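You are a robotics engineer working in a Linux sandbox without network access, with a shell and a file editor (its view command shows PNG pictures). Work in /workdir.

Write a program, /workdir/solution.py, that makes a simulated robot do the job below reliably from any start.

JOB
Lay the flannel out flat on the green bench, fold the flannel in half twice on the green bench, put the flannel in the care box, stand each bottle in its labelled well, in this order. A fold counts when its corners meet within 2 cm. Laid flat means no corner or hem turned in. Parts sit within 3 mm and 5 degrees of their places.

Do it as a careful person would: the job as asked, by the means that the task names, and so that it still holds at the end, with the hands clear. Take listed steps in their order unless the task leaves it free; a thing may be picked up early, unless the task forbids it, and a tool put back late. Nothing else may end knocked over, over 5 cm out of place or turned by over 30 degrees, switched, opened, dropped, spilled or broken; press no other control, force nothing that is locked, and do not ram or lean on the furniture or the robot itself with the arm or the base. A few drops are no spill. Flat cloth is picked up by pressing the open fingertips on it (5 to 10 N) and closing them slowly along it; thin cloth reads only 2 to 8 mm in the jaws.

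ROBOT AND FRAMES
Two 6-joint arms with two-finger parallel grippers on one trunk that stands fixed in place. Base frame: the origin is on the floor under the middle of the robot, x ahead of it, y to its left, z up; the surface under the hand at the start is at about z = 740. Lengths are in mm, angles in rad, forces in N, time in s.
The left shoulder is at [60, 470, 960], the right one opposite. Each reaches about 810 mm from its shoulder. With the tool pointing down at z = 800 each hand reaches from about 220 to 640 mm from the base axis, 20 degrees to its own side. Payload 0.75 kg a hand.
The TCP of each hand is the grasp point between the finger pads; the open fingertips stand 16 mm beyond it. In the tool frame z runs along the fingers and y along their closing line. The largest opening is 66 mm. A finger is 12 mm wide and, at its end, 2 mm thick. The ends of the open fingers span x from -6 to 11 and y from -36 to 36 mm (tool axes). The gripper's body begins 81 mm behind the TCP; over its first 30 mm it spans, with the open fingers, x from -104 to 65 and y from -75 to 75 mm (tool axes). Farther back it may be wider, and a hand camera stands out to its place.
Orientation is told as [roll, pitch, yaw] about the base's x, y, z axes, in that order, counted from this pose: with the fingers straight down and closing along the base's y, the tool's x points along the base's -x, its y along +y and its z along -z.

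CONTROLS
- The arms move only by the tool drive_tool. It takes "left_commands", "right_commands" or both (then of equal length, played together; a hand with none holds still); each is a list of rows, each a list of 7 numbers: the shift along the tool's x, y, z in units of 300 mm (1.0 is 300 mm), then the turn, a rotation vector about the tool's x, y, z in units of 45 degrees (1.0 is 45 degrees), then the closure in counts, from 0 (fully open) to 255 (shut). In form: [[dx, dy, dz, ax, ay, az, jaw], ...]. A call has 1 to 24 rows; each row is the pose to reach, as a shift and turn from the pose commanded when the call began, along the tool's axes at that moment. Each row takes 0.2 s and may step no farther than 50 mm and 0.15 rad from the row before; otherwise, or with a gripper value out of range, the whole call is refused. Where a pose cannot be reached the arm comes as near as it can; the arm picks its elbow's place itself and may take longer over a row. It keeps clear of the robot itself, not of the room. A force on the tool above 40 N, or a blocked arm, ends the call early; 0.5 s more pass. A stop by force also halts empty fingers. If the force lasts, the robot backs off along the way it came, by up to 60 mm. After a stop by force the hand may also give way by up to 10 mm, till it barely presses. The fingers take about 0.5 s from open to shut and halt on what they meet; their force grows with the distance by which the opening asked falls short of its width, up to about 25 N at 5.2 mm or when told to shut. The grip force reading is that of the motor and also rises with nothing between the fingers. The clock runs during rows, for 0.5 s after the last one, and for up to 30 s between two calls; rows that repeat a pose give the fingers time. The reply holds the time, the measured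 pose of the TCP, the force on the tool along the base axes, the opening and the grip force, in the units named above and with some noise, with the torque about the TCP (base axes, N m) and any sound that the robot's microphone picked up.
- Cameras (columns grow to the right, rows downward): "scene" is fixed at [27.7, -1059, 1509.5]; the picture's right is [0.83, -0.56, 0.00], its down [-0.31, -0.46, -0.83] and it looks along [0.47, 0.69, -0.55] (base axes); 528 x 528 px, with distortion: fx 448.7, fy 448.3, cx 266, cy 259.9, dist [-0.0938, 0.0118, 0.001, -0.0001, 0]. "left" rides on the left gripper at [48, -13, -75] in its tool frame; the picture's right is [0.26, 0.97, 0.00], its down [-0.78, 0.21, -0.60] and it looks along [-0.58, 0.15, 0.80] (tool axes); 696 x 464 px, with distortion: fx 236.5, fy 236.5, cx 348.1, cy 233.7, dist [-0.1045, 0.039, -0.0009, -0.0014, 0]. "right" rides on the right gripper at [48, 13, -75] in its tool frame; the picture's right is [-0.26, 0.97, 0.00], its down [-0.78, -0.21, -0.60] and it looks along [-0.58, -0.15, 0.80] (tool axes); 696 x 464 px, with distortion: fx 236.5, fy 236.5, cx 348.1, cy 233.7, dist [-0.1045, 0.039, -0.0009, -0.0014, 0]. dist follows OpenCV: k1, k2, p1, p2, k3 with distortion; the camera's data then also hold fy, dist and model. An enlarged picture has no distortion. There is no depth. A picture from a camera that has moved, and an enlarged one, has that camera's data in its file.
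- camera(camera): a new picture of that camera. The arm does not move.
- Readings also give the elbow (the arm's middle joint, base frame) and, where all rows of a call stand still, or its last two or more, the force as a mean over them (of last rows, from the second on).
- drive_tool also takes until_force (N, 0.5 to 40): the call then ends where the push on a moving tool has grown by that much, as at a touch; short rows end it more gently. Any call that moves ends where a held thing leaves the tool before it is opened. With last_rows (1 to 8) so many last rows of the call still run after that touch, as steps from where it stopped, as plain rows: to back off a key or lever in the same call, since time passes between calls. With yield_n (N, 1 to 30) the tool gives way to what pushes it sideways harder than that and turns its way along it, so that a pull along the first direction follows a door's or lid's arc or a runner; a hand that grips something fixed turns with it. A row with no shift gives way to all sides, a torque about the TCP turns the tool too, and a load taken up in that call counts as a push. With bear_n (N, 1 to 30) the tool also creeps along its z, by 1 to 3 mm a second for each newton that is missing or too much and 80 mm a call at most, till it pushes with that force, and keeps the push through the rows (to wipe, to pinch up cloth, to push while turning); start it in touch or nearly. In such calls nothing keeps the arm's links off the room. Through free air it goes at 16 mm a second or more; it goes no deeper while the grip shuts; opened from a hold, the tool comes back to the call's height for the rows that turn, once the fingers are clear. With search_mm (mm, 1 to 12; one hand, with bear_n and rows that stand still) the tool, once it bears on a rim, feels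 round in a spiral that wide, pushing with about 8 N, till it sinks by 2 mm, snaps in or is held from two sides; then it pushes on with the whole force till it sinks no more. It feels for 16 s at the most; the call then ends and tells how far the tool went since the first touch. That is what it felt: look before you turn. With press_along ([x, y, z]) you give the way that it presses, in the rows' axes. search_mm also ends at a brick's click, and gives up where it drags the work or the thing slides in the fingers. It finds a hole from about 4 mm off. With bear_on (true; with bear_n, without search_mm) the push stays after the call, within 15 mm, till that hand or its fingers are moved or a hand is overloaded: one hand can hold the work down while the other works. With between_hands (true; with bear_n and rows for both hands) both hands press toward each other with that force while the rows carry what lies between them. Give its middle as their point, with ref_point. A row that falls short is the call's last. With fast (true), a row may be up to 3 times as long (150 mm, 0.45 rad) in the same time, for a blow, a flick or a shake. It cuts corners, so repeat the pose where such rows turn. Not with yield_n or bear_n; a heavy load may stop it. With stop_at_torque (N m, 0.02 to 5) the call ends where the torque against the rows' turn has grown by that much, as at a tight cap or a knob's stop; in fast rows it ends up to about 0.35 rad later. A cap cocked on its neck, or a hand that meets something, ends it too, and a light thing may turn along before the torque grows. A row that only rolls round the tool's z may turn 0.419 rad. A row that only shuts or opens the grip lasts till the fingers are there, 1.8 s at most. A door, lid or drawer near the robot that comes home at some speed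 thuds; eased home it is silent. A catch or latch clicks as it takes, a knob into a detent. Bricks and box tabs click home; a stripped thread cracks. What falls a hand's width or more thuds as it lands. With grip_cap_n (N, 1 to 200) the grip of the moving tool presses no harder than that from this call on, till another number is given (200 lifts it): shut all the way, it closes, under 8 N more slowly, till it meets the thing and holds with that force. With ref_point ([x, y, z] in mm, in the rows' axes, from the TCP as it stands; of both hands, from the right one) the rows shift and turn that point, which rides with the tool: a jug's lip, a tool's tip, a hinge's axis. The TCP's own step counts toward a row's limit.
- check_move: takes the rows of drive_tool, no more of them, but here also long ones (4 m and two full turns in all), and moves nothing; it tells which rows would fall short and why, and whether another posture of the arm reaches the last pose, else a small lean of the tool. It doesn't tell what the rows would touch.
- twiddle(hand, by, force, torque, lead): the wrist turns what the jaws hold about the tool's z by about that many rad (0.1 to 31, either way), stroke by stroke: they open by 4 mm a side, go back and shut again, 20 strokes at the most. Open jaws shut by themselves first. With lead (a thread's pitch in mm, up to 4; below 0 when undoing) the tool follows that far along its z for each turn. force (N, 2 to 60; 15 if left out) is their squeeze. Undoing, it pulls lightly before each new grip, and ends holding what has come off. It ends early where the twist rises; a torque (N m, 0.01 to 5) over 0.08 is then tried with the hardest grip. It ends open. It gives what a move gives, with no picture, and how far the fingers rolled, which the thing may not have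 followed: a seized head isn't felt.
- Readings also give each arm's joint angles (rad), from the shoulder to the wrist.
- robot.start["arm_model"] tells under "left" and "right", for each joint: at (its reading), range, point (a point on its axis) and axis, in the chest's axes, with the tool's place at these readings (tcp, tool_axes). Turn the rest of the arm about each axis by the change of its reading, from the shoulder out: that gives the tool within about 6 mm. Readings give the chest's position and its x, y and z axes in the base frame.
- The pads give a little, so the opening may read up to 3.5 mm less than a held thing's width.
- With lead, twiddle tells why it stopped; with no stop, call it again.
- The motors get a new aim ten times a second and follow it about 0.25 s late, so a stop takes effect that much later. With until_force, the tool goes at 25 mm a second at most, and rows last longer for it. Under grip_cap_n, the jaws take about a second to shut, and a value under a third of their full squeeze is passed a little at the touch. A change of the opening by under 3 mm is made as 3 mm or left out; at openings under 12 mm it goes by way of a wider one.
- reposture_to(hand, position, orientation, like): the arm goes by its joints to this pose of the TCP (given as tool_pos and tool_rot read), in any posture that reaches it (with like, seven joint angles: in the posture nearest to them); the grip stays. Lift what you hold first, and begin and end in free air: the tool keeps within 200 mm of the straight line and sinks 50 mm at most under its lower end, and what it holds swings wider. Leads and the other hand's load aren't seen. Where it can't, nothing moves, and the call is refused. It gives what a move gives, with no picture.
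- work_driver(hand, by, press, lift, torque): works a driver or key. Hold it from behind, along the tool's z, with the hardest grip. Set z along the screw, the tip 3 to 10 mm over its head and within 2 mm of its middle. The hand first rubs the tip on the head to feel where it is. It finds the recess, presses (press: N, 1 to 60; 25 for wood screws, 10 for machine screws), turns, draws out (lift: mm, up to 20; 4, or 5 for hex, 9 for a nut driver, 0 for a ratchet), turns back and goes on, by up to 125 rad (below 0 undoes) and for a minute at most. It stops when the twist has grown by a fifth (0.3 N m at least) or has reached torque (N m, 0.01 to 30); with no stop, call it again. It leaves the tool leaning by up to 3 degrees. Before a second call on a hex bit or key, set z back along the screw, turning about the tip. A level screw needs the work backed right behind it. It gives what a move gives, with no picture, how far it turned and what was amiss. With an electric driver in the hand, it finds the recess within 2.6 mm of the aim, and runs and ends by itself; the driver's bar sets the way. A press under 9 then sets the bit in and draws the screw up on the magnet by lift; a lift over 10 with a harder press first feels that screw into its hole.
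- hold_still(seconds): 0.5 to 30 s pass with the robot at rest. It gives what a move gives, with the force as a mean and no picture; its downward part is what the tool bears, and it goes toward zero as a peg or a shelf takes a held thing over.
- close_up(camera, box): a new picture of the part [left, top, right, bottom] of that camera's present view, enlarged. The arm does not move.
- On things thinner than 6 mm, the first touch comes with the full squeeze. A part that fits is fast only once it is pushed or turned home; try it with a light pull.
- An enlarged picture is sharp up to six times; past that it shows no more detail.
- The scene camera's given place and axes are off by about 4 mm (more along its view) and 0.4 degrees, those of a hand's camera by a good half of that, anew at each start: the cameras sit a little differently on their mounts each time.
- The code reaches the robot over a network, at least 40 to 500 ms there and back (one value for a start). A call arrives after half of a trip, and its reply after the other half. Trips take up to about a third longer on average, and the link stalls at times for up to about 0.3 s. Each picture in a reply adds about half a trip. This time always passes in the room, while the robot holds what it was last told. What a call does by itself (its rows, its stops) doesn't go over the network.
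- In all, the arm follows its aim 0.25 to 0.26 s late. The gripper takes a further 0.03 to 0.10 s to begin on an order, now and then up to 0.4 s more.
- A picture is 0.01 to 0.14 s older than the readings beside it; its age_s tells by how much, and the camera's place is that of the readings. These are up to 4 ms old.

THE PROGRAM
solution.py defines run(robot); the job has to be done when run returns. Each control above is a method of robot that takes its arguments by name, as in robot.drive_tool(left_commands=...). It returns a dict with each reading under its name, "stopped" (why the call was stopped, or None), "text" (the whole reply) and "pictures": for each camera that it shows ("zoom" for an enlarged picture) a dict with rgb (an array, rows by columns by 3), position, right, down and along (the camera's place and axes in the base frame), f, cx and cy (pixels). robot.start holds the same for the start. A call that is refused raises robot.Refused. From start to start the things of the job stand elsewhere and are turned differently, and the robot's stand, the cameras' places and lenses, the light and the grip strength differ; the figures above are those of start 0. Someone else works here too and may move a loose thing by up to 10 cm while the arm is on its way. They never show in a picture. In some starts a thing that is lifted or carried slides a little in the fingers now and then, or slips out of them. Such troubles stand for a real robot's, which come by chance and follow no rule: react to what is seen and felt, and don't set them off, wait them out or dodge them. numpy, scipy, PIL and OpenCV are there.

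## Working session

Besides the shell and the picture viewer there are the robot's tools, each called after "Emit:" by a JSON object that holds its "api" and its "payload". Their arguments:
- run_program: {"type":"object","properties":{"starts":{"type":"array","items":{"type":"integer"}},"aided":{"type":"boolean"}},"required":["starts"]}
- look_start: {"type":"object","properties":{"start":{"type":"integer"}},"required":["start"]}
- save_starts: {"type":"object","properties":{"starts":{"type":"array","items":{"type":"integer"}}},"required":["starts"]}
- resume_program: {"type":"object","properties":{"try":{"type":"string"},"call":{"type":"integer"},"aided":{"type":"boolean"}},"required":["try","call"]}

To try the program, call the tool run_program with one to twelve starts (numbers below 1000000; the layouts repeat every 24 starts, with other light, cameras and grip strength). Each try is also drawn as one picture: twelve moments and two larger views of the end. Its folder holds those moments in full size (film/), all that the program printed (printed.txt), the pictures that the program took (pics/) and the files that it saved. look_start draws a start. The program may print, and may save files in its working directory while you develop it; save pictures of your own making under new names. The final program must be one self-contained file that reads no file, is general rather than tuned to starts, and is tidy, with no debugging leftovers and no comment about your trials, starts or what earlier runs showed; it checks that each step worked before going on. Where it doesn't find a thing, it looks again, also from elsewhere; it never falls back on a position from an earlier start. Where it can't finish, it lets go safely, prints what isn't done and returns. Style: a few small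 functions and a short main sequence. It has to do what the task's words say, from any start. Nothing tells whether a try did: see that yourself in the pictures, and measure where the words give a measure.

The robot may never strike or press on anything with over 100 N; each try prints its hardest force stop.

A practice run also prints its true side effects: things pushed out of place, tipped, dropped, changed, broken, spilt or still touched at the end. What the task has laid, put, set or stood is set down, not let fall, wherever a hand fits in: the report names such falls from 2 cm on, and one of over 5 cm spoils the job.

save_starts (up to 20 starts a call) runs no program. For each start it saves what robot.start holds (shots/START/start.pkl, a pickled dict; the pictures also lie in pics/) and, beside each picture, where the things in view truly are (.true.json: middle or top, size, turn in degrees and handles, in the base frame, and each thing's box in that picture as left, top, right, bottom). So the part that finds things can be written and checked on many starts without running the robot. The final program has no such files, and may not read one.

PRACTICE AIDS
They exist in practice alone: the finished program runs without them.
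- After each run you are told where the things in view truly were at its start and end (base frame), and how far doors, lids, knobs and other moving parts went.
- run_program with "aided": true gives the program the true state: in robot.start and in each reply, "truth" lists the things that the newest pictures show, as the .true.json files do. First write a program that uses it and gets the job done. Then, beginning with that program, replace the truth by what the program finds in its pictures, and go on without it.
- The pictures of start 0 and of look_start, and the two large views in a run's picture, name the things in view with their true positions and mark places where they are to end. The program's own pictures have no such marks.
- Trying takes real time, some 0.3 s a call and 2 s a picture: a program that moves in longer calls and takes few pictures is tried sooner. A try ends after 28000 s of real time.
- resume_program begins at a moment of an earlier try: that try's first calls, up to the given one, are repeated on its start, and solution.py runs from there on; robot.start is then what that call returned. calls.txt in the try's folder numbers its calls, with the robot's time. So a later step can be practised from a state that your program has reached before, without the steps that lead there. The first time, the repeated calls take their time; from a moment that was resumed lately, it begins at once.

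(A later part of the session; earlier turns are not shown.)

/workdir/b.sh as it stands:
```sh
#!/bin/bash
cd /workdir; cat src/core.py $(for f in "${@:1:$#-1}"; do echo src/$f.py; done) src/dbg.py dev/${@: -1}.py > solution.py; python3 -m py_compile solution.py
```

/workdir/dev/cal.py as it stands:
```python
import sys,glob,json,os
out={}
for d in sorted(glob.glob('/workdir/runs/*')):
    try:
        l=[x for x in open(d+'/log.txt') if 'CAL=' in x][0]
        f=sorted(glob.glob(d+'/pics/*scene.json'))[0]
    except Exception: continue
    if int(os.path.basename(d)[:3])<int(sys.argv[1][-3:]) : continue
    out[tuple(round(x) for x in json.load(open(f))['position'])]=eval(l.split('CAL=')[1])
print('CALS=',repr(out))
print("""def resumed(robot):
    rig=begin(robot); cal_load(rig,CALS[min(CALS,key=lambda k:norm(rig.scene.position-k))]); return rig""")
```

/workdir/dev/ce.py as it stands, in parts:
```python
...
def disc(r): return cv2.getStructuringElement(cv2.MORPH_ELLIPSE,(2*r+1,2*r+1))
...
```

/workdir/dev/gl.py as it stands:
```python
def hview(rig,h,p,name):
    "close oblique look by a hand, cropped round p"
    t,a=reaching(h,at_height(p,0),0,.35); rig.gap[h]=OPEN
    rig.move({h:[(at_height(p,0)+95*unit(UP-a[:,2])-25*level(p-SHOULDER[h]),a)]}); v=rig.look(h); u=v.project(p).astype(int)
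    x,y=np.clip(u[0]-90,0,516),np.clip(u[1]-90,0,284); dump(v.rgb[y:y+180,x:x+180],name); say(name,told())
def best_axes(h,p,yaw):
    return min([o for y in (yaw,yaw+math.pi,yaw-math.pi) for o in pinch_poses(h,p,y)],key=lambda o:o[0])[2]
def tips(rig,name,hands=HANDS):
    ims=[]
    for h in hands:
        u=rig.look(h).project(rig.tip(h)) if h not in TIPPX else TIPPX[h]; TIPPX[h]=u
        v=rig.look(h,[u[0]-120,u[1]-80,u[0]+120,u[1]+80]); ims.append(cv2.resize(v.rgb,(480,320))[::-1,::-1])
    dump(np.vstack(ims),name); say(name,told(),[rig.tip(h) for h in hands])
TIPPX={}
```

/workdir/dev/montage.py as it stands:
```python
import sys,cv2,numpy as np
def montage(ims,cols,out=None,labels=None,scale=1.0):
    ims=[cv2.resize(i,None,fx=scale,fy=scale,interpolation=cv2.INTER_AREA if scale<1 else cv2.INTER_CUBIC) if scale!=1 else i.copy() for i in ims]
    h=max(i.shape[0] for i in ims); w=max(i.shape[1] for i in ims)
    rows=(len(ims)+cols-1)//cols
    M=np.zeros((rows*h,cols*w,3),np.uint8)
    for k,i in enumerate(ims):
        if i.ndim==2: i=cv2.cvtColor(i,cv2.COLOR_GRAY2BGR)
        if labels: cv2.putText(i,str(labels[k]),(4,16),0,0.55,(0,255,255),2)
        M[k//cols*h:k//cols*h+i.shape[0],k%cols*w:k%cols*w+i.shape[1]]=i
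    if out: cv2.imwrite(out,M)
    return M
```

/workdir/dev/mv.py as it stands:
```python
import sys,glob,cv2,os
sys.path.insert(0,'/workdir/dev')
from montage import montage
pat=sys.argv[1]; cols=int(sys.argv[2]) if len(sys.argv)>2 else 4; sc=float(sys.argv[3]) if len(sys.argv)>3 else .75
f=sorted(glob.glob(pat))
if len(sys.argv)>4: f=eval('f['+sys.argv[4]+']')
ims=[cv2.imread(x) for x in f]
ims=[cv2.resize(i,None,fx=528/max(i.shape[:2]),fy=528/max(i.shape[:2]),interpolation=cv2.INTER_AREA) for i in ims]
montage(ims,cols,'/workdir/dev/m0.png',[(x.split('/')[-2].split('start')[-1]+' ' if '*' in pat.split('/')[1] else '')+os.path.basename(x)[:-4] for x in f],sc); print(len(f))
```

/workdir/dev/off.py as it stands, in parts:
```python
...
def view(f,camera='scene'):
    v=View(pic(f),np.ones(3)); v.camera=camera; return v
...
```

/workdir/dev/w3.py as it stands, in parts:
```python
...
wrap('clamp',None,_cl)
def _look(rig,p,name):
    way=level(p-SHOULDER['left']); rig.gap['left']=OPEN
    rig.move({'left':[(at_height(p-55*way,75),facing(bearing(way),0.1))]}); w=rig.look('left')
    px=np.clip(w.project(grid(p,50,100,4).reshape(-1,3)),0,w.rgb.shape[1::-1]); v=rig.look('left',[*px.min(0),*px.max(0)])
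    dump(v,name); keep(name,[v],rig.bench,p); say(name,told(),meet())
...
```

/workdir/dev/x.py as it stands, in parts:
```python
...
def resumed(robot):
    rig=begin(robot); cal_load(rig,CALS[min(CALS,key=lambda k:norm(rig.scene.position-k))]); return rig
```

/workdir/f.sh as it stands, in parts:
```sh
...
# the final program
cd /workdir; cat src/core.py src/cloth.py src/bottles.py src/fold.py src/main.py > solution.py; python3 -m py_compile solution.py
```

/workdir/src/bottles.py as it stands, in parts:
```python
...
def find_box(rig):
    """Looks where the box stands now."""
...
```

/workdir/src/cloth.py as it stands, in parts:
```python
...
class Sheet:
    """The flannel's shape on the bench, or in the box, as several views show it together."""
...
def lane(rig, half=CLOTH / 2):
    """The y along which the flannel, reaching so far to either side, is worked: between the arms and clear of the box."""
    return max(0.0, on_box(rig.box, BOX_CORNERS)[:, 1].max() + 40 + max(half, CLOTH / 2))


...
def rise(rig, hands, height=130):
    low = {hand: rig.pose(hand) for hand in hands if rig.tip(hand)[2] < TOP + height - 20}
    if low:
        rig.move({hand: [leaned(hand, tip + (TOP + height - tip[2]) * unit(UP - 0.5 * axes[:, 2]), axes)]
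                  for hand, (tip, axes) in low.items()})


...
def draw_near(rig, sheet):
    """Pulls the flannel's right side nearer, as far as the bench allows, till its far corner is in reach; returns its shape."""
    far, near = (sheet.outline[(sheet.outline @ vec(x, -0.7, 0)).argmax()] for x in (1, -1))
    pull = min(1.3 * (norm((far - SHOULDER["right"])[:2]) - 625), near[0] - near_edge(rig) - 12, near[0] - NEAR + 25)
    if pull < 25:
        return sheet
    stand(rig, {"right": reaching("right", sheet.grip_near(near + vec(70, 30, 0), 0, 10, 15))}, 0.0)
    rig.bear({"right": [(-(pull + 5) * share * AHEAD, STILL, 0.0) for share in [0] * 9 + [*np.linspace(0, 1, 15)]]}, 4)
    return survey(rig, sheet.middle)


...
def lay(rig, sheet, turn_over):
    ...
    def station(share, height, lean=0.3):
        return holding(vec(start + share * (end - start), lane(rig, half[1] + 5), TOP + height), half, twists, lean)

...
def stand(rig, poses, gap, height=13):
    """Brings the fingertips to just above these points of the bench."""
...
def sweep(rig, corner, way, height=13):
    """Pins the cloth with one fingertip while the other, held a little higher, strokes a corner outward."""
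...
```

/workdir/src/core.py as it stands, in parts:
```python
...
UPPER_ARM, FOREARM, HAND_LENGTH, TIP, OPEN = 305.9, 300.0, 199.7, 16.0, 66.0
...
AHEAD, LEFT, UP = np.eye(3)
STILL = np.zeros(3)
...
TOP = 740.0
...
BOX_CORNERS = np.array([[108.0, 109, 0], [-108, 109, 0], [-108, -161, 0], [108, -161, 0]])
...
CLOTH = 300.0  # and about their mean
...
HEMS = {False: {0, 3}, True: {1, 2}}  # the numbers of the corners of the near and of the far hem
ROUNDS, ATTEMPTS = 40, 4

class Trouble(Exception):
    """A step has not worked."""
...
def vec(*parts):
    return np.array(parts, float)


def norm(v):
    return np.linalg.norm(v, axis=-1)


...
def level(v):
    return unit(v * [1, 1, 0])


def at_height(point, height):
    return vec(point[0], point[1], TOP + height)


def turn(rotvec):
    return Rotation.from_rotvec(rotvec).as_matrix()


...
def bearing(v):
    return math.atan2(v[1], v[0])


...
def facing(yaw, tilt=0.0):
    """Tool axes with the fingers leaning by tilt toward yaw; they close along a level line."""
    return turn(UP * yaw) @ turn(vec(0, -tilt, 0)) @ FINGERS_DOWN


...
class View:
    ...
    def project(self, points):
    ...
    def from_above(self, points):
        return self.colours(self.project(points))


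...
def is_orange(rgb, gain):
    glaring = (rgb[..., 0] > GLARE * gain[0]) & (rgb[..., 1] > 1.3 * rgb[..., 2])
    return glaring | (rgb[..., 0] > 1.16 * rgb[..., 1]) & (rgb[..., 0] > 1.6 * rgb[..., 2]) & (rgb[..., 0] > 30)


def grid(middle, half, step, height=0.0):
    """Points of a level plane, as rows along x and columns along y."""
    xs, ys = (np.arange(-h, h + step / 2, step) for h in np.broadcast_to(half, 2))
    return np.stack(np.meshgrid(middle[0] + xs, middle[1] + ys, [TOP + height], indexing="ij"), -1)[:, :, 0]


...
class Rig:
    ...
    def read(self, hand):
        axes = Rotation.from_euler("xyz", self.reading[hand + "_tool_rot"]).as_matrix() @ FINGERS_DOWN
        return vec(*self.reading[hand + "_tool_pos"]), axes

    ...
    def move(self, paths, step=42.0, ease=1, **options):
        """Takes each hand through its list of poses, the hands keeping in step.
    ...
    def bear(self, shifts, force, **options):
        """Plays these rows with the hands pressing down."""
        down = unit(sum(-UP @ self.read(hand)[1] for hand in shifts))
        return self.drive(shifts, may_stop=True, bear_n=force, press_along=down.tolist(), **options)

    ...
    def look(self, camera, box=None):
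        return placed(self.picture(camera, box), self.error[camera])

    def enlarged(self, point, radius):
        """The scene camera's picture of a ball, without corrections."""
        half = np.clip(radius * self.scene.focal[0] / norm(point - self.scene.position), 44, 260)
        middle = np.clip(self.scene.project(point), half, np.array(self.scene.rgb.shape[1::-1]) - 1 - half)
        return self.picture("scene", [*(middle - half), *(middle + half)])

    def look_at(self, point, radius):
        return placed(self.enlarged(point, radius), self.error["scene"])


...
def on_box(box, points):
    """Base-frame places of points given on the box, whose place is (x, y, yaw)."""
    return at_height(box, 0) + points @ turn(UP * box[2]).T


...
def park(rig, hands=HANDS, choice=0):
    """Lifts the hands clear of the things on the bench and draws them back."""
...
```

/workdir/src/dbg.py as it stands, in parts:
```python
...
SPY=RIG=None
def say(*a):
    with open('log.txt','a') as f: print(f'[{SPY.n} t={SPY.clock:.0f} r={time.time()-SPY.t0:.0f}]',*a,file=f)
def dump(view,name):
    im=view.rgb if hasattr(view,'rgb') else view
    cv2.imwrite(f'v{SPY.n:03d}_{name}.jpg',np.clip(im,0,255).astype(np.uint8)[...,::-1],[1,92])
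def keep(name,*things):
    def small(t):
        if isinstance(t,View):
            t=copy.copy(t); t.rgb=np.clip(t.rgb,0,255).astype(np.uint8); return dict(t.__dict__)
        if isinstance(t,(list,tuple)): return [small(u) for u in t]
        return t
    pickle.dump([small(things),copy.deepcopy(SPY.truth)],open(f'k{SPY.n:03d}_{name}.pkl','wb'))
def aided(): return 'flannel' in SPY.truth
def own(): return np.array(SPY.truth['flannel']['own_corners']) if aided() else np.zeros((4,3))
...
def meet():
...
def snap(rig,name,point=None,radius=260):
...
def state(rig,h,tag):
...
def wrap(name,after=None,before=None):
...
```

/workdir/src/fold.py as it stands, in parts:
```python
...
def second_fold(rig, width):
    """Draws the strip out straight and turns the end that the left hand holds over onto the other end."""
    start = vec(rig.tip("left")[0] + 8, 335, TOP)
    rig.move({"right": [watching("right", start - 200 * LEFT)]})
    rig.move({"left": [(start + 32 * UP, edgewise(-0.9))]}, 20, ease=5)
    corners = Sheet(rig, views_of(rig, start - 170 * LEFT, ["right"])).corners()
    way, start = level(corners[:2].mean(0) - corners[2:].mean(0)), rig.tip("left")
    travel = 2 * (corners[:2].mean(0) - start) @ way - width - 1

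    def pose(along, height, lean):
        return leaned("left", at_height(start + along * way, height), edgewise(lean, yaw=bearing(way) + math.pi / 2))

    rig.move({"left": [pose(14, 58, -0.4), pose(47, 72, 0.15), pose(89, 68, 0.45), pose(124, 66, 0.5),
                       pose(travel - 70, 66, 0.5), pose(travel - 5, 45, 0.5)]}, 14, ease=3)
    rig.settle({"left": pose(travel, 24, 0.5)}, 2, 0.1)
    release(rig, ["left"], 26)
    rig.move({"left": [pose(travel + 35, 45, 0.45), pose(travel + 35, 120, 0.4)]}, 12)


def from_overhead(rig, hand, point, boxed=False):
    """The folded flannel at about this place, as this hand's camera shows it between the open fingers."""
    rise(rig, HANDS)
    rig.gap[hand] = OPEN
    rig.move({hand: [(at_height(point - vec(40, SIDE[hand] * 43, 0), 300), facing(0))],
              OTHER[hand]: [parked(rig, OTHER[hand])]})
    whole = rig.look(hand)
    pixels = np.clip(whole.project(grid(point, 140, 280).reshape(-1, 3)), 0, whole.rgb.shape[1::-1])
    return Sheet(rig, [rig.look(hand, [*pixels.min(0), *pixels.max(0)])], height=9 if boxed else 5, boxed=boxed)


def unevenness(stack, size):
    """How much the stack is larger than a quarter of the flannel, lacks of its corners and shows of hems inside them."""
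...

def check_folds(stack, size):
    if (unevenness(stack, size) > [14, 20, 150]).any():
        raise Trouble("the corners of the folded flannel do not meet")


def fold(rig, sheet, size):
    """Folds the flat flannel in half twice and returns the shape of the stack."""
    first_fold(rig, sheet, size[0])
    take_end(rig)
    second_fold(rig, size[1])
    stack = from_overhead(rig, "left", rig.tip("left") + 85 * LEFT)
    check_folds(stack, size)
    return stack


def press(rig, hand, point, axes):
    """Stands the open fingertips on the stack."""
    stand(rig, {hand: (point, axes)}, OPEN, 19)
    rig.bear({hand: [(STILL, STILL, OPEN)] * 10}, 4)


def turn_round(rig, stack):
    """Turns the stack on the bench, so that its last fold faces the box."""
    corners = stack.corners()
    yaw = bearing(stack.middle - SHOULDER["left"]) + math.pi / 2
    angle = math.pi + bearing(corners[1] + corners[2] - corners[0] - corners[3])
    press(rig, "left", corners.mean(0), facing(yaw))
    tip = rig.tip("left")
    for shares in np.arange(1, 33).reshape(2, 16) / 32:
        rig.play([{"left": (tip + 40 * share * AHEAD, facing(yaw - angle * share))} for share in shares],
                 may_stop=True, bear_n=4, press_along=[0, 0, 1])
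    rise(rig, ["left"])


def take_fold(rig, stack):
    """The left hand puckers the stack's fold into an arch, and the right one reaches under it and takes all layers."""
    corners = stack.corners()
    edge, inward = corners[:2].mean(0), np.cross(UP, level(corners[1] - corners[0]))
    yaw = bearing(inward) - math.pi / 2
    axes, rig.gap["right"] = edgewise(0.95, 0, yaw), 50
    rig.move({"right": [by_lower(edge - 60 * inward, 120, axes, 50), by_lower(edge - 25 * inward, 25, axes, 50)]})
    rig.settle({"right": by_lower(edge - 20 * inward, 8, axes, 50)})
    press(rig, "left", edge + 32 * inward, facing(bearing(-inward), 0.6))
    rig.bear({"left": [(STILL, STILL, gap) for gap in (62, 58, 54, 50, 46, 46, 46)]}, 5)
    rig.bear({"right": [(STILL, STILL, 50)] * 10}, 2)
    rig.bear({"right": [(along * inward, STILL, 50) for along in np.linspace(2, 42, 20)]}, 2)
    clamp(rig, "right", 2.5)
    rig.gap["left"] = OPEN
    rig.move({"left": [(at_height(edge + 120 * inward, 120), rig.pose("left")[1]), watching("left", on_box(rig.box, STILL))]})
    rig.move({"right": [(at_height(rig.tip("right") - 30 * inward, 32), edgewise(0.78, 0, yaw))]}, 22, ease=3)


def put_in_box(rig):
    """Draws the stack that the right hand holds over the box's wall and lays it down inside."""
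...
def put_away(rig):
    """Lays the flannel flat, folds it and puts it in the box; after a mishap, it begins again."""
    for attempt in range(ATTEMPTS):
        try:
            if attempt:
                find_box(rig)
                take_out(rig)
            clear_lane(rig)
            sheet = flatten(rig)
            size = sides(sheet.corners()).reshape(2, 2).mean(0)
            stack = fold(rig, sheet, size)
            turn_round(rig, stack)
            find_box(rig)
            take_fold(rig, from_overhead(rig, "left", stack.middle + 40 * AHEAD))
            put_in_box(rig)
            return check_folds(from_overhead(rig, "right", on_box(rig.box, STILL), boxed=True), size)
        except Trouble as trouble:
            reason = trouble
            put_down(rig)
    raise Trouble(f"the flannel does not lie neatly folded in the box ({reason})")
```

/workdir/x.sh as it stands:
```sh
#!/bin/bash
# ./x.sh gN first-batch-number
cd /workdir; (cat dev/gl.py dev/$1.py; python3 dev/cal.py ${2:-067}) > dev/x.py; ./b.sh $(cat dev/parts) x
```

View /workdir/dev/m0.png

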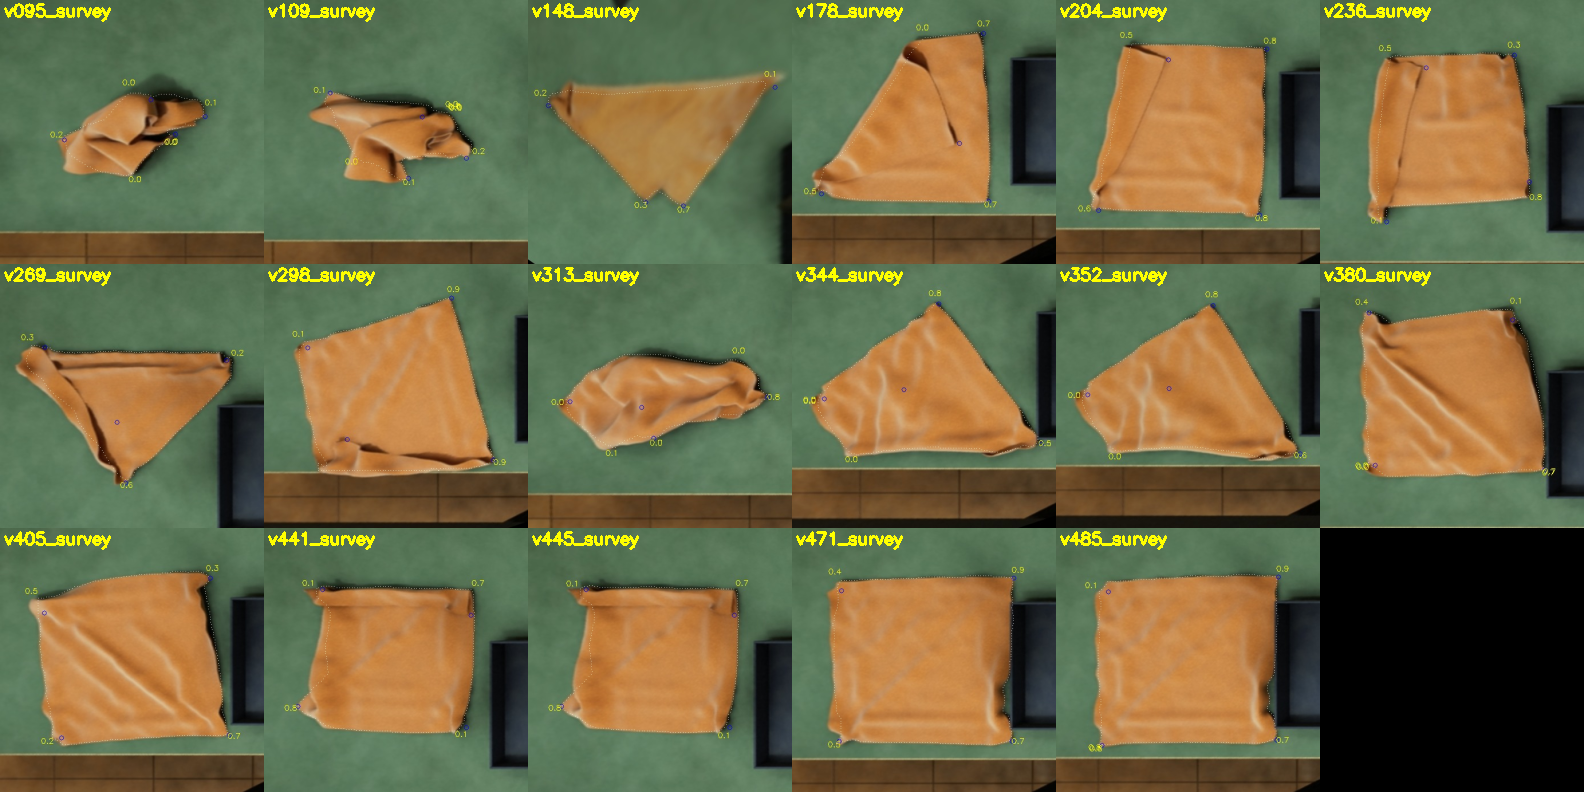

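```bash
cd /workdir && python3 - <<'E'
s=open('src/cloth.py').read()
s=s.replace("return max(0.0, on_box(rig.box, BOX_CORNERS)[:, 1].max() + 40 + max(half, CLOTH / 2))","return max(15.0, on_box(rig.box, BOX_CORNERS)[:, 1].max() + 42 + max(half, CLOTH / 2))")
s=s.replace("lane(rig, half[1] + 5), TOP + height)","lane(rig, half[1] + 5 + 40 * turn_over), TOP + height)")
s=s.replace("""[(-(pull + 5) * share * AHEAD, STILL, 0.0) for share""","""[((pull + 5) * share * vec(-1, 0.2, 0), STILL, 0.0) for share""")
open('src/cloth.py','w').write(s)
s=open('src/fold.py').read()
s=s.replace("@ way - width - 1","@ way - width - 4")
a=s.index("def check_folds"); b=s.index("def fold(")
s=s[:a]+'''def check_folds(stack, size):
    if (unevenness(stack, size) > [20, 24, 150]).any():
        raise Trouble("the flannel is not folded evenly")


def spread(view, corner, outward):
    """How far the top layer's corner, which the shadows of its hems show, lies from the corners that stand out under it."""
    points = grid(corner - 15 * outward, 50, 0.5, 4)
    rgb = view.from_above(points)
    cloth = largest_part(opened(is_orange(rgb, view.gain), 2))
    shade = np.log(cv2.GaussianBlur(rgb[..., :2].sum(-1), (0, 0), 1) + 20)
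    grooves = cv2.GaussianBlur(cv2.morphologyEx(shade, cv2.MORPH_BLACKHAT, disc(4)), (0, 0), 1) > 0.028
    _, parts, sizes, _ = cv2.connectedComponentsWithStats(grooves.astype(np.uint8))
    top = points[largest_part(opened(cloth & ~(grooves & (sizes[:, 2:4].max(1) > 24)[parts]), 11))]
    if len(top) == 0:
        raise Trouble("the open corner of the folded flannel is not to be seen")
    ways = turn(np.outer([-0.6, 0, 0.6], UP)) @ outward
    return norm(points[cloth][(points[cloth] @ ways.T).argmax(0)] - top[(top @ outward).argmax()] - 4 * outward).max()


def corner_gap(rig, hand, stack, back):
    """How far apart the stack's four corners lie, as a hand sees them from so far outside them."""
    corners = stack.corners()
    outward, rig.gap[hand] = level(corners[3] - corners[1]), OPEN
    rig.move({hand: [(at_height(corners[3] + back * outward, height), facing(bearing(-outward), 0.1)) for height in (180, 85)]})
    return spread(rig.look_close(hand, grid(corners[3] - 15 * outward, 50, 100).reshape(-1, 3)), corners[3], outward)


'''+s[b:]
s=s.replace('''    whole = rig.look(hand)
    pixels = np.clip(whole.project(grid(point, 140, 280).reshape(-1, 3)), 0, whole.rgb.shape[1::-1])
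    return Sheet(rig, [rig.look(hand, [*pixels.min(0), *pixels.max(0)])], height=9 if boxed else 5, boxed=boxed)
''','''    return Sheet(rig, [rig.look_close(hand, grid(point, 140, 280).reshape(-1, 3))], height=9 if boxed else 5, boxed=boxed)
''')
s=s.replace('''def take_fold(rig''','''def neaten(rig, point, limit):
    """Strokes the stack's open corner down if it gapes, and returns the stack's shape once its corners meet."""
    for allowed in (STROKE, limit):
        stack = from_overhead(rig, "left", point)
        if corner_gap(rig, "left", stack, 55) < allowed:
            return stack
        if allowed < limit:
            corners = stack.corners()
            sweep(rig, corners[3], level(corners[3] - corners[1]), 19)
    raise Trouble("the corners of the folded flannel do not meet")


def take_fold(rig''')
old=s[s.index("            turn_round(rig, stack)\n"):s.index("        except Trouble as trouble:\n            reason = trouble\n            put_down")]
s=s.replace(old,'''            turn_round(rig, stack)
            find_box(rig)
            take_fold(rig, neaten(rig, stack.middle + 40 * AHEAD, MEET + attempt))
            put_in_box(rig)
            stack = from_overhead(rig, "right", on_box(rig.box, STILL), boxed=True)
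            check_folds(stack, size)
            if corner_gap(rig, "right", stack, 15) > MEET + attempt:
                raise Trouble("the corners of the folded flannel have slid apart")
            return
''')
open('src/fold.py','w').write(s)
s=open('src/core.py').read()
s=s.replace("ROUNDS, ATTEMPTS = 40, 4","STROKE, MEET = 12.0, 17.0  # the gaps between the stack's corners at which it is stroked, and at which it is folded anew\nROUNDS, ATTEMPTS = 40, 5")
s=s.replace('''def grid(middle''','''def disc(radius):
    return cv2.getStructuringElement(cv2.MORPH_ELLIPSE, (2 * radius + 1, 2 * radius + 1))


def opened(mask, radius):
    """The mask without what is too narrow for a disc of this radius."""
    return cv2.morphologyEx(mask.astype(np.uint8), cv2.MORPH_OPEN, disc(radius)) > 0


def largest_part(mask):
    parts = cv2.connectedComponents(mask.astype(np.uint8))[1]
    return mask & (parts == np.bincount(parts[mask], minlength=1).argmax())


def grid(middle''')
s=s.replace('''    def enlarged(self''','''    def look_close(self, hand, points):
        """A hand's enlarged picture of the part of its view that holds these points."""
        whole = self.look(hand)
        pixels = np.clip(whole.project(points), 0, whole.rgb.shape[1::-1])
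        return self.look(hand, [*pixels.min(0), *pixels.max(0)]) if np.ptp(pixels, axis=0).min() > 40 else whole

    def enlarged(self''')
open('src/core.py','w').write(s)
w=open('dev/w3.py').read()
a=w.index("def _look"); b=w.index("def run")
w=w[:a]+"STROKE=0; MEET=19\n"+w[b:]
open('dev/w3.py','w').write(w)
s=open('src/dbg.py').read()
s+='''def _sp(r,view,corner,outward):
    c=own(); say('gap %.0f'%r,view.camera,'true %.0f 2d %.0f z'%(norm(c[:,None]-c).max(),norm((c[:,None]-c)[...,:2]).max()),(c[:,2]-TOP).round().astype(int).tolist(),(c-c.mean(0))[:,:2].round().astype(int).tolist())
    dump(view,'corner'); keep('corner',[view],outward,corner)
wrap('spread',_sp)
'''
open('src/dbg.py','w').write(s)
E
cat > dev/g55.py <<'E'
STROKE=0; MEET=30
def run(robot):
    rig=resumed(robot)
    p=vec(*SPY.truth['flannel']['centre']) if aided() else vec(420,150,TOP)
    take_fold(rig,neaten(rig,p,MEET)); put_in_box(rig)
    stack = from_overhead(rig, "right", on_box(rig.box, STILL), boxed=True)
    corner_gap(rig, "right", stack, 15); state(rig,'right','end'); say(rig.reading['right_joint angles']); park(rig)
E
./x.sh g55 101
```

```text
(no output)
```

Emit:
{"api": "resume_program", "payload": {"try": "101_start78", "call": 202, "aided": true}}

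```text
start 78: the program ran to its end; ended at 423 s after 51 calls; force stops 0; side effects: none; picture: runs/106_start78/film.png
truly, at the start (base frame, mm): flannel middle [501.0, 163.0, 764.0], its own corners [[552.0, 144.0, 741.0], [515.0, 48.0, 748.0], [477.0, 132.0, 750.0], [504.0, 312.0, 742.0]], 23% lying open; green bench top [548.0, -130.0, 740.0], turned -90.0 degrees; care box top [418.0, -394.0, 744.0], turned -90.0 degrees; polish bottle middle [671.0, -431.0, 791.0], turned -66.0 degrees; oil bottle middle [664.0, -347.0, 785.0], turned 124.0 degrees; saddle middle [458.0, -930.0, 747.0], turned -95.0 degrees; saddle middle [508.0, -930.0, 747.0], turned -91.0 degrees
truly, at the end (base frame, mm): flannel middle [413.0, -385.0, 749.0], its own corners [[343.0, -309.0, 748.0], [344.0, -309.0, 745.0], [340.0, -322.0, 764.0], [343.0, -310.0, 756.0]], 27% lying open; green bench top [548.0, -130.0, 740.0], turned -90.0 degrees; care box top [418.0, -394.0, 744.0], turned -90.0 degrees; polish bottle middle [671.0, -431.0, 791.0], turned -66.0 degrees; oil bottle middle [664.0, -347.0, 785.0], turned 124.0 degrees; blue lead middle [349.0, 600.0, 743.0]; blue plug middle [466.0, 540.0, 747.0], turned -90.0 degrees; blue plug middle [466.0, 660.0, 747.0], turned -90.0 degrees; white plug middle [459.0, 709.0, 746.0], turned -90.0 degrees
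```

```bash
cd /workdir; cut -c1-200 runs/106_start78/log.txt; python3 dev/mv.py "runs/106_start78/v*" 4 .7
```

```text
[7 t=338 r=8] gap 26 left true 26 2d 16 z [4, 1, 22, 16] [[-3, 2], [0, 7], [1, -9], [2, 1]]
[7 t=338 r=8] mend [356.6 217.9] [-0.7  0.7]
[22 t=362 r=37] gap 25 left true 26 2d 15 z [4, 1, 22, 10] [[-2, 2], [0, 6], [0, -9], [2, 2]]
[36 t=394 r=95] clamp right 7.0
[39 t=399 r=112] taken [[328, 203, 744], [331, 208, 741], [331, 193, 763], [331, 205, 749]] open 0.25 top 766.0 [6, 7, 9, 18, 22, 27]
[39 t=399 r=112] gaps [66.1, 6.6]
[44 t=413 r=147] boxed [[343, -309, 748], [344, -309, 745], [340, -322, 764], [343, -310, 756]] open 0.27 top 766.0 [3, 8, 11, 15, 21, 23]
[44 t=413 r=147] gaps [66.1, 28.0]
[50 t=419 r=153] gap 21 right true 23 2d 14 z [8, 5, 24, 16] [[0, 4], [2, 4], [-2, -10], [0, 2]]
[50 t=419 r=153] end right tip [ 336.1 -297.   830.1] tilt 6 gap 66.1 F [-0.5, -1.1, 3.7]
[50 t=419 r=153] [0.644, 0.138, 0.0, 2.189, -0.171, 0.794, 1.532]
5
```

View /workdir/dev/m0.png

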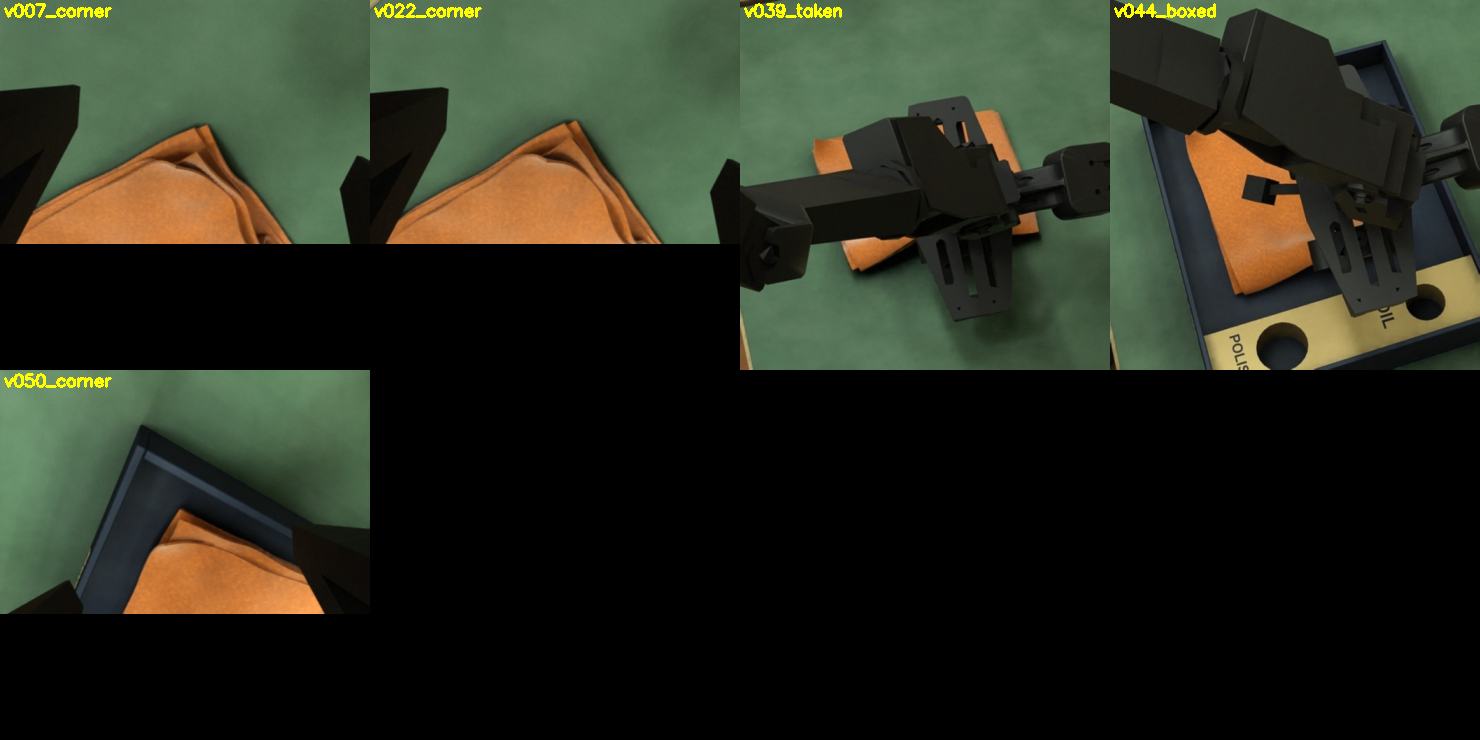

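```bash
cd /workdir && cat > dev/g56.py <<'E'
def run(robot):
    rig=resumed(robot)
    stack=from_overhead(rig,'left',vec(420,150,TOP)); c=stack.corners(); out=level(c[3]-c[1])
    def st(n): rig.look_at(c[3],60); o=own(); say(n,(o[:,2]-TOP).round(),(o-o.mean(0))[:,:2].round().tolist(),meet())
    st('start')
    for ins,n,f in ((20,10,4),(14,22,9)):
        stand(rig,{'left':(c[3]-ins*out,facing(bearing(-out),0))},0.0,26)
        rig.bear({'left':[(STILL,STILL,0.0)]*n},f); st('pressed'); snap(rig,'p',c[3],80)
        rise(rig,['left']); st('after')
    corner_gap(rig,'left',stack,55)
E
./x.sh g56 101
```

```text
(no output)
```

Emit:
{"api": "resume_program", "payload": {"try": "101_start78", "call": 202, "aided": true}}

```text
start 78: the program ran to its end; ended at 355 s after 22 calls; force stops 0; side effects: none; picture: runs/107_start78/film.png
truly, at the start (base frame, mm): flannel middle [501.0, 163.0, 764.0], its own corners [[552.0, 144.0, 741.0], [515.0, 48.0, 748.0], [477.0, 132.0, 750.0], [504.0, 312.0, 742.0]], 23% lying open; green bench top [548.0, -130.0, 740.0], turned -90.0 degrees; care box top [418.0, -394.0, 744.0], turned -90.0 degrees; polish bottle middle [671.0, -431.0, 791.0], turned -66.0 degrees; oil bottle middle [664.0, -347.0, 785.0], turned 124.0 degrees; saddle middle [458.0, -930.0, 747.0], turned -95.0 degrees; saddle middle [508.0, -930.0, 747.0], turned -91.0 degrees
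truly, at the end (base frame, mm): flannel middle [423.0, 142.0, 744.0], its own corners [[353.0, 215.0, 744.0], [355.0, 220.0, 741.0], [354.0, 205.0, 757.0], [357.0, 217.0, 750.0]], 26% lying open; green bench top [548.0, -130.0, 740.0], turned -90.0 degrees; care box top [418.0, -394.0, 744.0], turned -90.0 degrees; polish bottle middle [671.0, -431.0, 791.0], turned -66.0 degrees; oil bottle middle [664.0, -347.0, 785.0], turned 124.0 degrees; blue plug middle [466.0, 540.0, 747.0], turned -90.0 degrees; blue plug middle [466.0, 660.0, 747.0], turned -90.0 degrees
```

```bash
cd /workdir; cut -c1-200 runs/107_start78/log.txt
```

```text
[5 t=335 r=5] start [ 4.  1. 22. 16.] [[-3.0, 2.0], [0.0, 7.0], [1.0, -9.0], [2.0, 1.0]] [7, 12, 13, 16, 21, 26]
[9 t=342 r=12] pressed [2. 1. 6. 3.] [[-2.0, -0.0], [0.0, 5.0], [-2.0, -7.0], [2.0, 3.0]] [3, 5, 5, 8, 11, 13]
[10 t=342 r=13] p [[353, 215, 742], [355, 220, 741], [353, 208, 746], [357, 218, 743]] open 0.26 top 764.0 [3, 5, 5, 8, 11, 13]
[12 t=344 r=15] after [ 4.  1. 19. 11.] [[-2.0, 1.0], [0.0, 6.0], [0.0, -9.0], [2.0, 2.0]] [6, 8, 11, 14, 18, 23]
[16 t=351 r=26] pressed [1. 1. 3. 3.] [[-2.0, -1.0], [0.0, 5.0], [-2.0, -8.0], [3.0, 3.0]] [4, 6, 7, 7, 12, 13]
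[17 t=351 r=27] p [[354, 213, 741], [356, 219, 741], [354, 206, 743], [359, 217, 743]] open 0.26 top 765.0 [4, 6, 7, 7, 12, 13]
[19 t=353 r=30] after [ 4.  1. 17. 10.] [[-2.0, 1.0], [0.0, 6.0], [-1.0, -9.0], [2.0, 3.0]] [6, 7, 10, 14, 16, 22]
[22 t=355 r=32] gap 20 left true 22 2d 15 z [4, 1, 17, 10] [[-2, 1], [0, 6], [-1, -9], [2, 3]]
```

```bash
cd /workdir && cat > dev/g56.py <<'E'
def run(robot):
    rig=resumed(robot)
    stack=from_overhead(rig,'left',vec(420,150,TOP)); c=stack.corners(); out=level(c[3]-c[1])
    def st(n): rig.look_at(c[3],60); o=own(); say(n,(o[:,2]-TOP).round(),(o-o.mean(0))[:,:2].round().tolist(),meet())
    st('start')
    for ins,n,f in ((18,2,5),(18,3,5)):
        stand(rig,{'left':(c[3]-ins*out,facing(bearing(-out),0))},0.0,26)
        for _ in range(n): rig.bear({'left':[(STILL,STILL,0.0)]*24},f)
        st('pressed')
        rise(rig,['left']); st('after')
    rig.robot.hold_still(seconds=15); st('later')
    corner_gap(rig,'left',stack,55)
E
./x.sh g56 101
```

```text
(no output)
```

Emit:
{"api": "resume_program", "payload": {"try": "101_start78", "call": 202, "aided": true}}

```text
start 78: the program ran to its end; ended at 391 s after 25 calls; force stops 0; side effects: none; picture: runs/108_start78/film.png
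truly, at the start (base frame, mm): flannel middle [501.0, 163.0, 764.0], its own corners [[552.0, 144.0, 741.0], [515.0, 48.0, 748.0], [477.0, 132.0, 750.0], [504.0, 312.0, 742.0]], 23% lying open; green bench top [548.0, -130.0, 740.0], turned -90.0 degrees; care box top [418.0, -394.0, 744.0], turned -90.0 degrees; polish bottle middle [671.0, -431.0, 791.0], turned -66.0 degrees; oil bottle middle [664.0, -347.0, 785.0], turned 124.0 degrees; saddle middle [458.0, -930.0, 747.0], turned -95.0 degrees; saddle middle [508.0, -930.0, 747.0], turned -91.0 degrees
truly, at the end (base frame, mm): flannel middle [423.0, 142.0, 744.0], its own corners [[352.0, 215.0, 744.0], [354.0, 220.0, 741.0], [353.0, 206.0, 757.0], [356.0, 217.0, 751.0]], 27% lying open; green bench top [548.0, -130.0, 740.0], turned -90.0 degrees; care box top [418.0, -394.0, 744.0], turned -90.0 degrees; polish bottle middle [671.0, -431.0, 791.0], turned -66.0 degrees; oil bottle middle [664.0, -347.0, 785.0], turned 124.0 degrees; blue plug middle [466.0, 540.0, 747.0], turned -90.0 degrees; blue plug middle [466.0, 660.0, 747.0], turned -90.0 degrees
```

```bash
cd /workdir; cut -c1-200 runs/108_start78/log.txt
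```

```text
[5 t=335 r=5] start [ 4.  1. 22. 16.] [[-3.0, 2.0], [0.0, 7.0], [1.0, -9.0], [2.0, 1.0]] [7, 12, 13, 16, 21, 26]
[10 t=350 r=32] pressed [2. 1. 4. 3.] [[-2.0, -0.0], [0.0, 5.0], [-1.0, -7.0], [2.0, 3.0]] [3, 5, 5, 7, 10, 12]
[12 t=352 r=36] after [ 4.  1. 18. 11.] [[-2.0, 0.0], [1.0, 6.0], [-0.0, -8.0], [2.0, 2.0]] [7, 8, 10, 13, 17, 22]
[18 t=370 r=69] pressed [2. 1. 3. 3.] [[-2.0, -0.0], [1.0, 5.0], [-1.0, -7.0], [2.0, 3.0]] [3, 5, 6, 7, 10, 12]
[20 t=372 r=73] after [ 4.  1. 17. 11.] [[-2.0, 0.0], [0.0, 6.0], [-1.0, -8.0], [2.0, 2.0]] [6, 8, 11, 13, 16, 21]
[22 t=388 r=80] later [ 4.  1. 17. 11.] [[-2.0, 0.0], [0.0, 6.0], [-1.0, -8.0], [2.0, 2.0]] [6, 8, 11, 13, 16, 21]
[25 t=390 r=83] gap 20 left true 21 2d 14 z [4, 1, 17, 11] [[-2, 0], [0, 6], [-1, -8], [2, 2]]
```

```bash
cd /workdir && echo picks $(cat runs/*/log.txt | grep -c '\] picked'); grep -H -E 'TROUBLE.*(bottle|well)' runs/*/log.txt | cut -c6-150 | tail -20; echo; grep -H -E 'STOP.*left the tool' runs/09*/log.txt runs/1*/log.txt | cut -c6-90; for f in runs/*/log.txt; do awk -v f=$f '/\] picked/{p=1} /\] lowered/{p=0} /STOP/{if(p)print f,$0}' $f | cut -c1-170; done
```

```text
picks 235
060_start23/log.txt:[313 t=441 r=348] TROUBLE the oil bottle is no longer where it was
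060_start3/log.txt:[134 t=139 r=120] TROUBLE the oil bottle does not go into its well
060_start3/log.txt:[153 t=157 r=136] TROUBLE the oil bottle is no longer where it was
060_start3/log.txt:[172 t=174 r=152] TROUBLE the oil bottle is no longer where it was
060_start3/log.txt:[191 t=191 r=170] TROUBLE the oil bottle is no longer where it was
060_start3/log.txt:[210 t=208 r=190] TROUBLE the oil bottle is no longer where it was
060_start3/log.txt:[229 t=225 r=207] TROUBLE the oil bottle is no longer where it was
067_start25/log.txt:[253 t=364 r=697] TROUBLE the well for the oil bottle is not to be seen
067_start33/log.txt:[370 t=747 r=1573] TROUBLE the well for the polish bottle is not to be seen
067_start40/log.txt:[518 t=996 r=2183] TROUBLE the polish bottle does not go into its well
067_start40/log.txt:[599 t=1096 r=2286] TROUBLE not every bottle is seen standing in its well
067_start41/log.txt:[508 t=910 r=1951] TROUBLE the oil bottle does not go into its well
067_start41/log.txt:[539 t=943 r=1987] TROUBLE not every bottle is seen standing in its well
067_start42/log.txt:[499 t=854 r=1793] TROUBLE the polish bottle does not go into its well
080_start40/log.txt:[548 t=758 r=925] TROUBLE not every bottle is seen standing in its well
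080_start42/log.txt:[452 t=532 r=663] TROUBLE not every bottle is seen standing in its well
094_start55/log.txt:[353 t=545 r=839] TROUBLE not every bottle is seen standing in its well
094_start63/log.txt:[422 t=626 r=1028] TROUBLE not every bottle is seen standing in its well
101_start78/log.txt:[323 t=476 r=814] TROUBLE the well for the polish bottle is not to be seen
101_start79/log.txt:[594 t=980 r=1859] TROUBLE the polish bottle does not go into its well

094_start49/log.txt:[260 t=406 r=655] STOP stopped in row 14 (right hand): the held t
094_start51/log.txt:[301 t=511 r=773] STOP stopped in row 21 (right hand): the held t
094_start63/log.txt:[225 t=359 r=551] STOP stopped in row 21 (right hand): the held t
094_start65/log.txt:[178 t=282 r=449] STOP stopped in row 21 (right hand): the held t
101_start72/log.txt:[264 t=486 r=973] STOP stopped in row 20 (right hand): the held t
101_start73/log.txt:[259 t=457 r=855] STOP stopped in row 14 (right hand): the held t
101_start74/log.txt:[113 t=167 r=244] STOP stopped in row 4 (left hand): the held thi
101_start80/log.txt:[76 t=92 r=73] STOP stopped in row 4 (right hand): the held thing
105_start86/log.txt:[214 t=357 r=634] STOP stopped in row 4 (left hand): the held thi
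105_start92/log.txt:[263 t=410 r=812] STOP stopped in row 9 (right hand): the held th
105_start93/log.txt:[501 t=868 r=1674] STOP stopped in row 17 (left hand): the held t
105_start95/log.txt:[307 t=557 r=842] STOP stopped in row 21 (right hand): the held t
runs/081_start25/log.txt [101 t=99 r=113] STOP stopped in row 1 (right hand): the force on the tool passed its limit at 40 N (the readings are from after the stop); the c
runs/081_start25/log.txt [166 t=153 r=176] STOP stopped in row 1 (right hand): the force on the tool passed its limit at 40 N (the readings are from after the stop); the 
runs/081_start40/log.txt [110 t=136 r=139] STOP stopped in row 1 (right hand): the force on the tool passed its limit at 40 N (the readings are from after the stop); the 
runs/081_start40/log.txt [184 t=217 r=221] STOP stopped in row 1 (right hand): the force on the tool passed its limit at 40 N (the readings are from after the stop); the 
runs/081_start40/log.txt [253 t=293 r=308] STOP stopped in row 1 (right hand): the force on the tool passed its limit at 40 N (the readings are from after the stop); the 
runs/081_start40/log.txt [316 t=365 r=391] STOP stopped in row 1 (right hand): the force on the tool passed its limit at 40 N (the readings are from after the stop); the 
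runs/081_start41/log.txt [201 t=220 r=246] STOP stopped in row 1 (right hand): the force on the tool passed its limit at 40 N (the readings are from after the stop); the 
runs/087_start33/log.txt [75 t=115 r=83] STOP stopped in row 6 (right hand): the held thing left the tool; the commanded pose is now the measured one
runs/101_start80/log.txt [76 t=92 r=73] STOP stopped in row 4 (right hand): the held thing left the tool; the commanded pose is now the measured one
```

```bash
cd /workdir && f(){ echo "== $1"; awk -v a=$2 -v b=$3 '{n=substr($1,2)+0; if(n>=a&&n<=b)print}' runs/$1/log.txt | grep -v WRIST | sed -E 's/ t=[0-9]+ r=[0-9]+//' | cut -c1-170; }; f 101_start80 55 110; f 101_start79 560 660; f 101_start78 300 370; f 094_start55 315 360; f 087_start33 60 110
```

```text
== 101_start80
[55] CAL={'error': {'left': [-0.00563, -0.00305, 0.00928, 0.0139, 0.02198, 0.00533, 2.45327, 2.11288, 1.02081, 0.00077, -0.00214, -8e-05, -0.21333, 1.91655, 2.01234, 0.00
[61] bottles {'oil': ([545.0, -348.0], 6), 'polish': ([632.0, -204.0], 7)}
[63] fit polish err [-2.9  1.7] moved [-2.  -5.6] contrast 0.86 True
[65] fit polish err [-3.1  1.5] moved [-0.3 -0.3] contrast 0.90 True
[75] fit polish err [-3.2  2. ] moved [ 0.9 -0.5] contrast 1.00 False
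[75] picked polish held [22.3 -0.6 45. ] tilt 0.36 gap 35.0
[76] STOP stopped in row 4 (right hand): the held thing left the tool; the commanded pose is now the measured one
[76] TROUBLE stopped in row 4 (right hand): the held thing left the tool; the commanded pose is now the measured one
[84] bottles {'oil': ([542.0, -348.0], 5), 'polish': ([629.0, -204.0], 7)}
[86] fit polish err [-3.8  1.8] moved [-6.  -5.5] contrast 0.88 True
[88] fit polish err [-4.1  2.2] moved [-0.3  0.4] contrast 0.90 True
[94] fit polish err [-3.4  1.8] moved [-0.3  0.6] contrast 1.00 False
[94] picked polish held [22.7 -0.4 44. ] tilt 0.36 gap 35.0
[105] lowered to 2.9 off [ 2.2 -1.8] [-10.0, -0.9, 14.5]
== 101_start79
[566] lowered to 21.8 off [2.6 0.9] [1.5, 0.0, 12.5]
[571] well polish [ -52.2 -131.2   26. ] clear 0.58
[581] lowered to 18.3 off [-0.3  0.1] [-9.7, -2.7, 14.1]
[584] well polish [ -54.8 -131.3   26. ] clear 0.68
[594] lowered to 21.0 off [ 0.4 -0.4] [-4.0, -0.3, 15.0]
[594] TROUBLE the polish bottle does not go into its well
[607] lowered to 0.1 off [5.7 2.4] [-13.9, -1.1, 3.4]
[612] box [ 417.  -245.4] -0.006 [417.0, -244.0, 744.0]
[613] well oil [ -55.3 -128.5   26. ] clear 0.29
[613] seated ['oil']
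[619] bottles {'polish': ([602.0, -449.0], 3)}
[622] well polish [ -52.8 -131.5   26. ] clear 0.66
[624] fit polish err [-2.2 -1.1] moved [-4.2  1.3] contrast 0.87 True
[626] fit polish err [-2.  -0.8] moved [0.2 0.3] contrast 0.94 True
[635] fit polish err [-2.1 -1.5] moved [-0.1 -0.7] contrast 1.00 False
[635] picked polish held [ 1.7 -0.1 47.9] tilt 0.01 gap 34.6
[643] well polish [ -52.3 -131.2   26. ] clear 0.69
[657] lowered to 4.7 off [ 0.4 -0.1] [0.2, 0.1, 14.4]
== 101_start78
[301] well polish [ -52.3 -131.5   26. ] clear 0.66
[303] fit polish err [-0.2 -0.1] moved [-9.4 -0.5] contrast 0.97 True
[305] fit polish err [-0.5  0.1] moved [-0.2  0.2] contrast 0.98 True
[315] fit polish err [ 0.8 -0.1] moved [ 1.2 -0.2] contrast 1.00 False
[315] picked polish held [17.2  0.7 45.7] tilt 0.31 gap 34.6
[323] well polish [ -49.5 -131.2   26. ] clear 0.32
[323] TROUBLE the well for the polish bottle is not to be seen
[328] lowered to 25.0 off [6.9 0. ] [11.2, 1.3, 18.3]
[333] box [ 420.9 -394.5] 0.003 [419.0, -394.0, 744.0]
[334] well oil [ -55.9 -129.    26. ] clear 0.27
[334] seated ['oil']
[340] bottles {'polish': ([614.0, -449.0], 10)}
[343] well polish [ -52.5 -131.2   26. ] clear 0.66
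[345] fit polish err [-0.3 -0.4] moved [-10.5  -0.8] contrast 0.75 True
[347] fit polish err [ 0.1 -0.1] moved [0.5 0.4] contrast 0.99 True
[352] fit polish err [ 0.5 -0.4] moved [1.4 1.7] contrast 0.95 False
[352] picked polish held [-2.3  0.5 45.5] tilt 0.00 gap 34.3
[358] well polish [ -50.5 -131.3   26. ] clear 0.47
== 094_start55
[329] lowered to 0.3 off [-1.5 -0.1] [-5.7, -1.1, 2.8]
[334] box [ 420.8 -246.5] -0.007 [416.0, -244.0, 744.0]
[335] well oil [ -53.5 -127.9   26. ] clear 0.28
[335] seated ['oil']
[353] bottles {}
[353] TROUBLE not every bottle is seen standing in its well
[355] end [[338, -175, 755], [343, -164, 745], [341, -162, 747], [341, -163, 750]] open 0.26 top 766.0 [3, 3, 5, 13, 16, 16]
== 087_start33
[61] bottles {'oil': ([740.0, -337.0], 6), 'polish': ([719.0, -232.0], 10)}
[63] fit polish err [7.1 0.5] moved [-3.   0.4] contrast 0.79 True
[65] fit polish err [7.2 0.4] moved [ 0.1 -0. ] contrast 0.82 True
[74] fit polish err [7.  0.5] moved [-0.2 -0.9] contrast 1.00 False
[74] picked polish held [42.8  0.2 25.9] tilt 0.83 gap 34.7
[75] STOP stopped in row 6 (right hand): the held thing left the tool; the commanded pose is now the measured one
[75] TROUBLE stopped in row 6 (right hand): the held thing left the tool; the commanded pose is now the measured one
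[83] bottles {'oil': ([740.0, -337.0], 6), 'polish': ([722.0, -244.0], 10)}
[85] fit polish err [7.1 0.2] moved [-3.   1.1] contrast 0.80 True
[87] fit polish err [6.6 0.2] moved [-0.5  0. ] contrast 0.82 True
[95] fit polish err [ 6.2 -0.4] moved [ 0.6 -0.6] contrast 1.00 False
[95] picked polish held [49.5  0.  27.9] tilt 0.84 gap 34.3
[102] lowered to 0.1 off [-0.6 -0.6] [-8.2, 1.3, 5.1]
[110] bottles {'oil': ([740.0, -337.0], 6), 'polish': ([653.0, -454.0], 11)}
```

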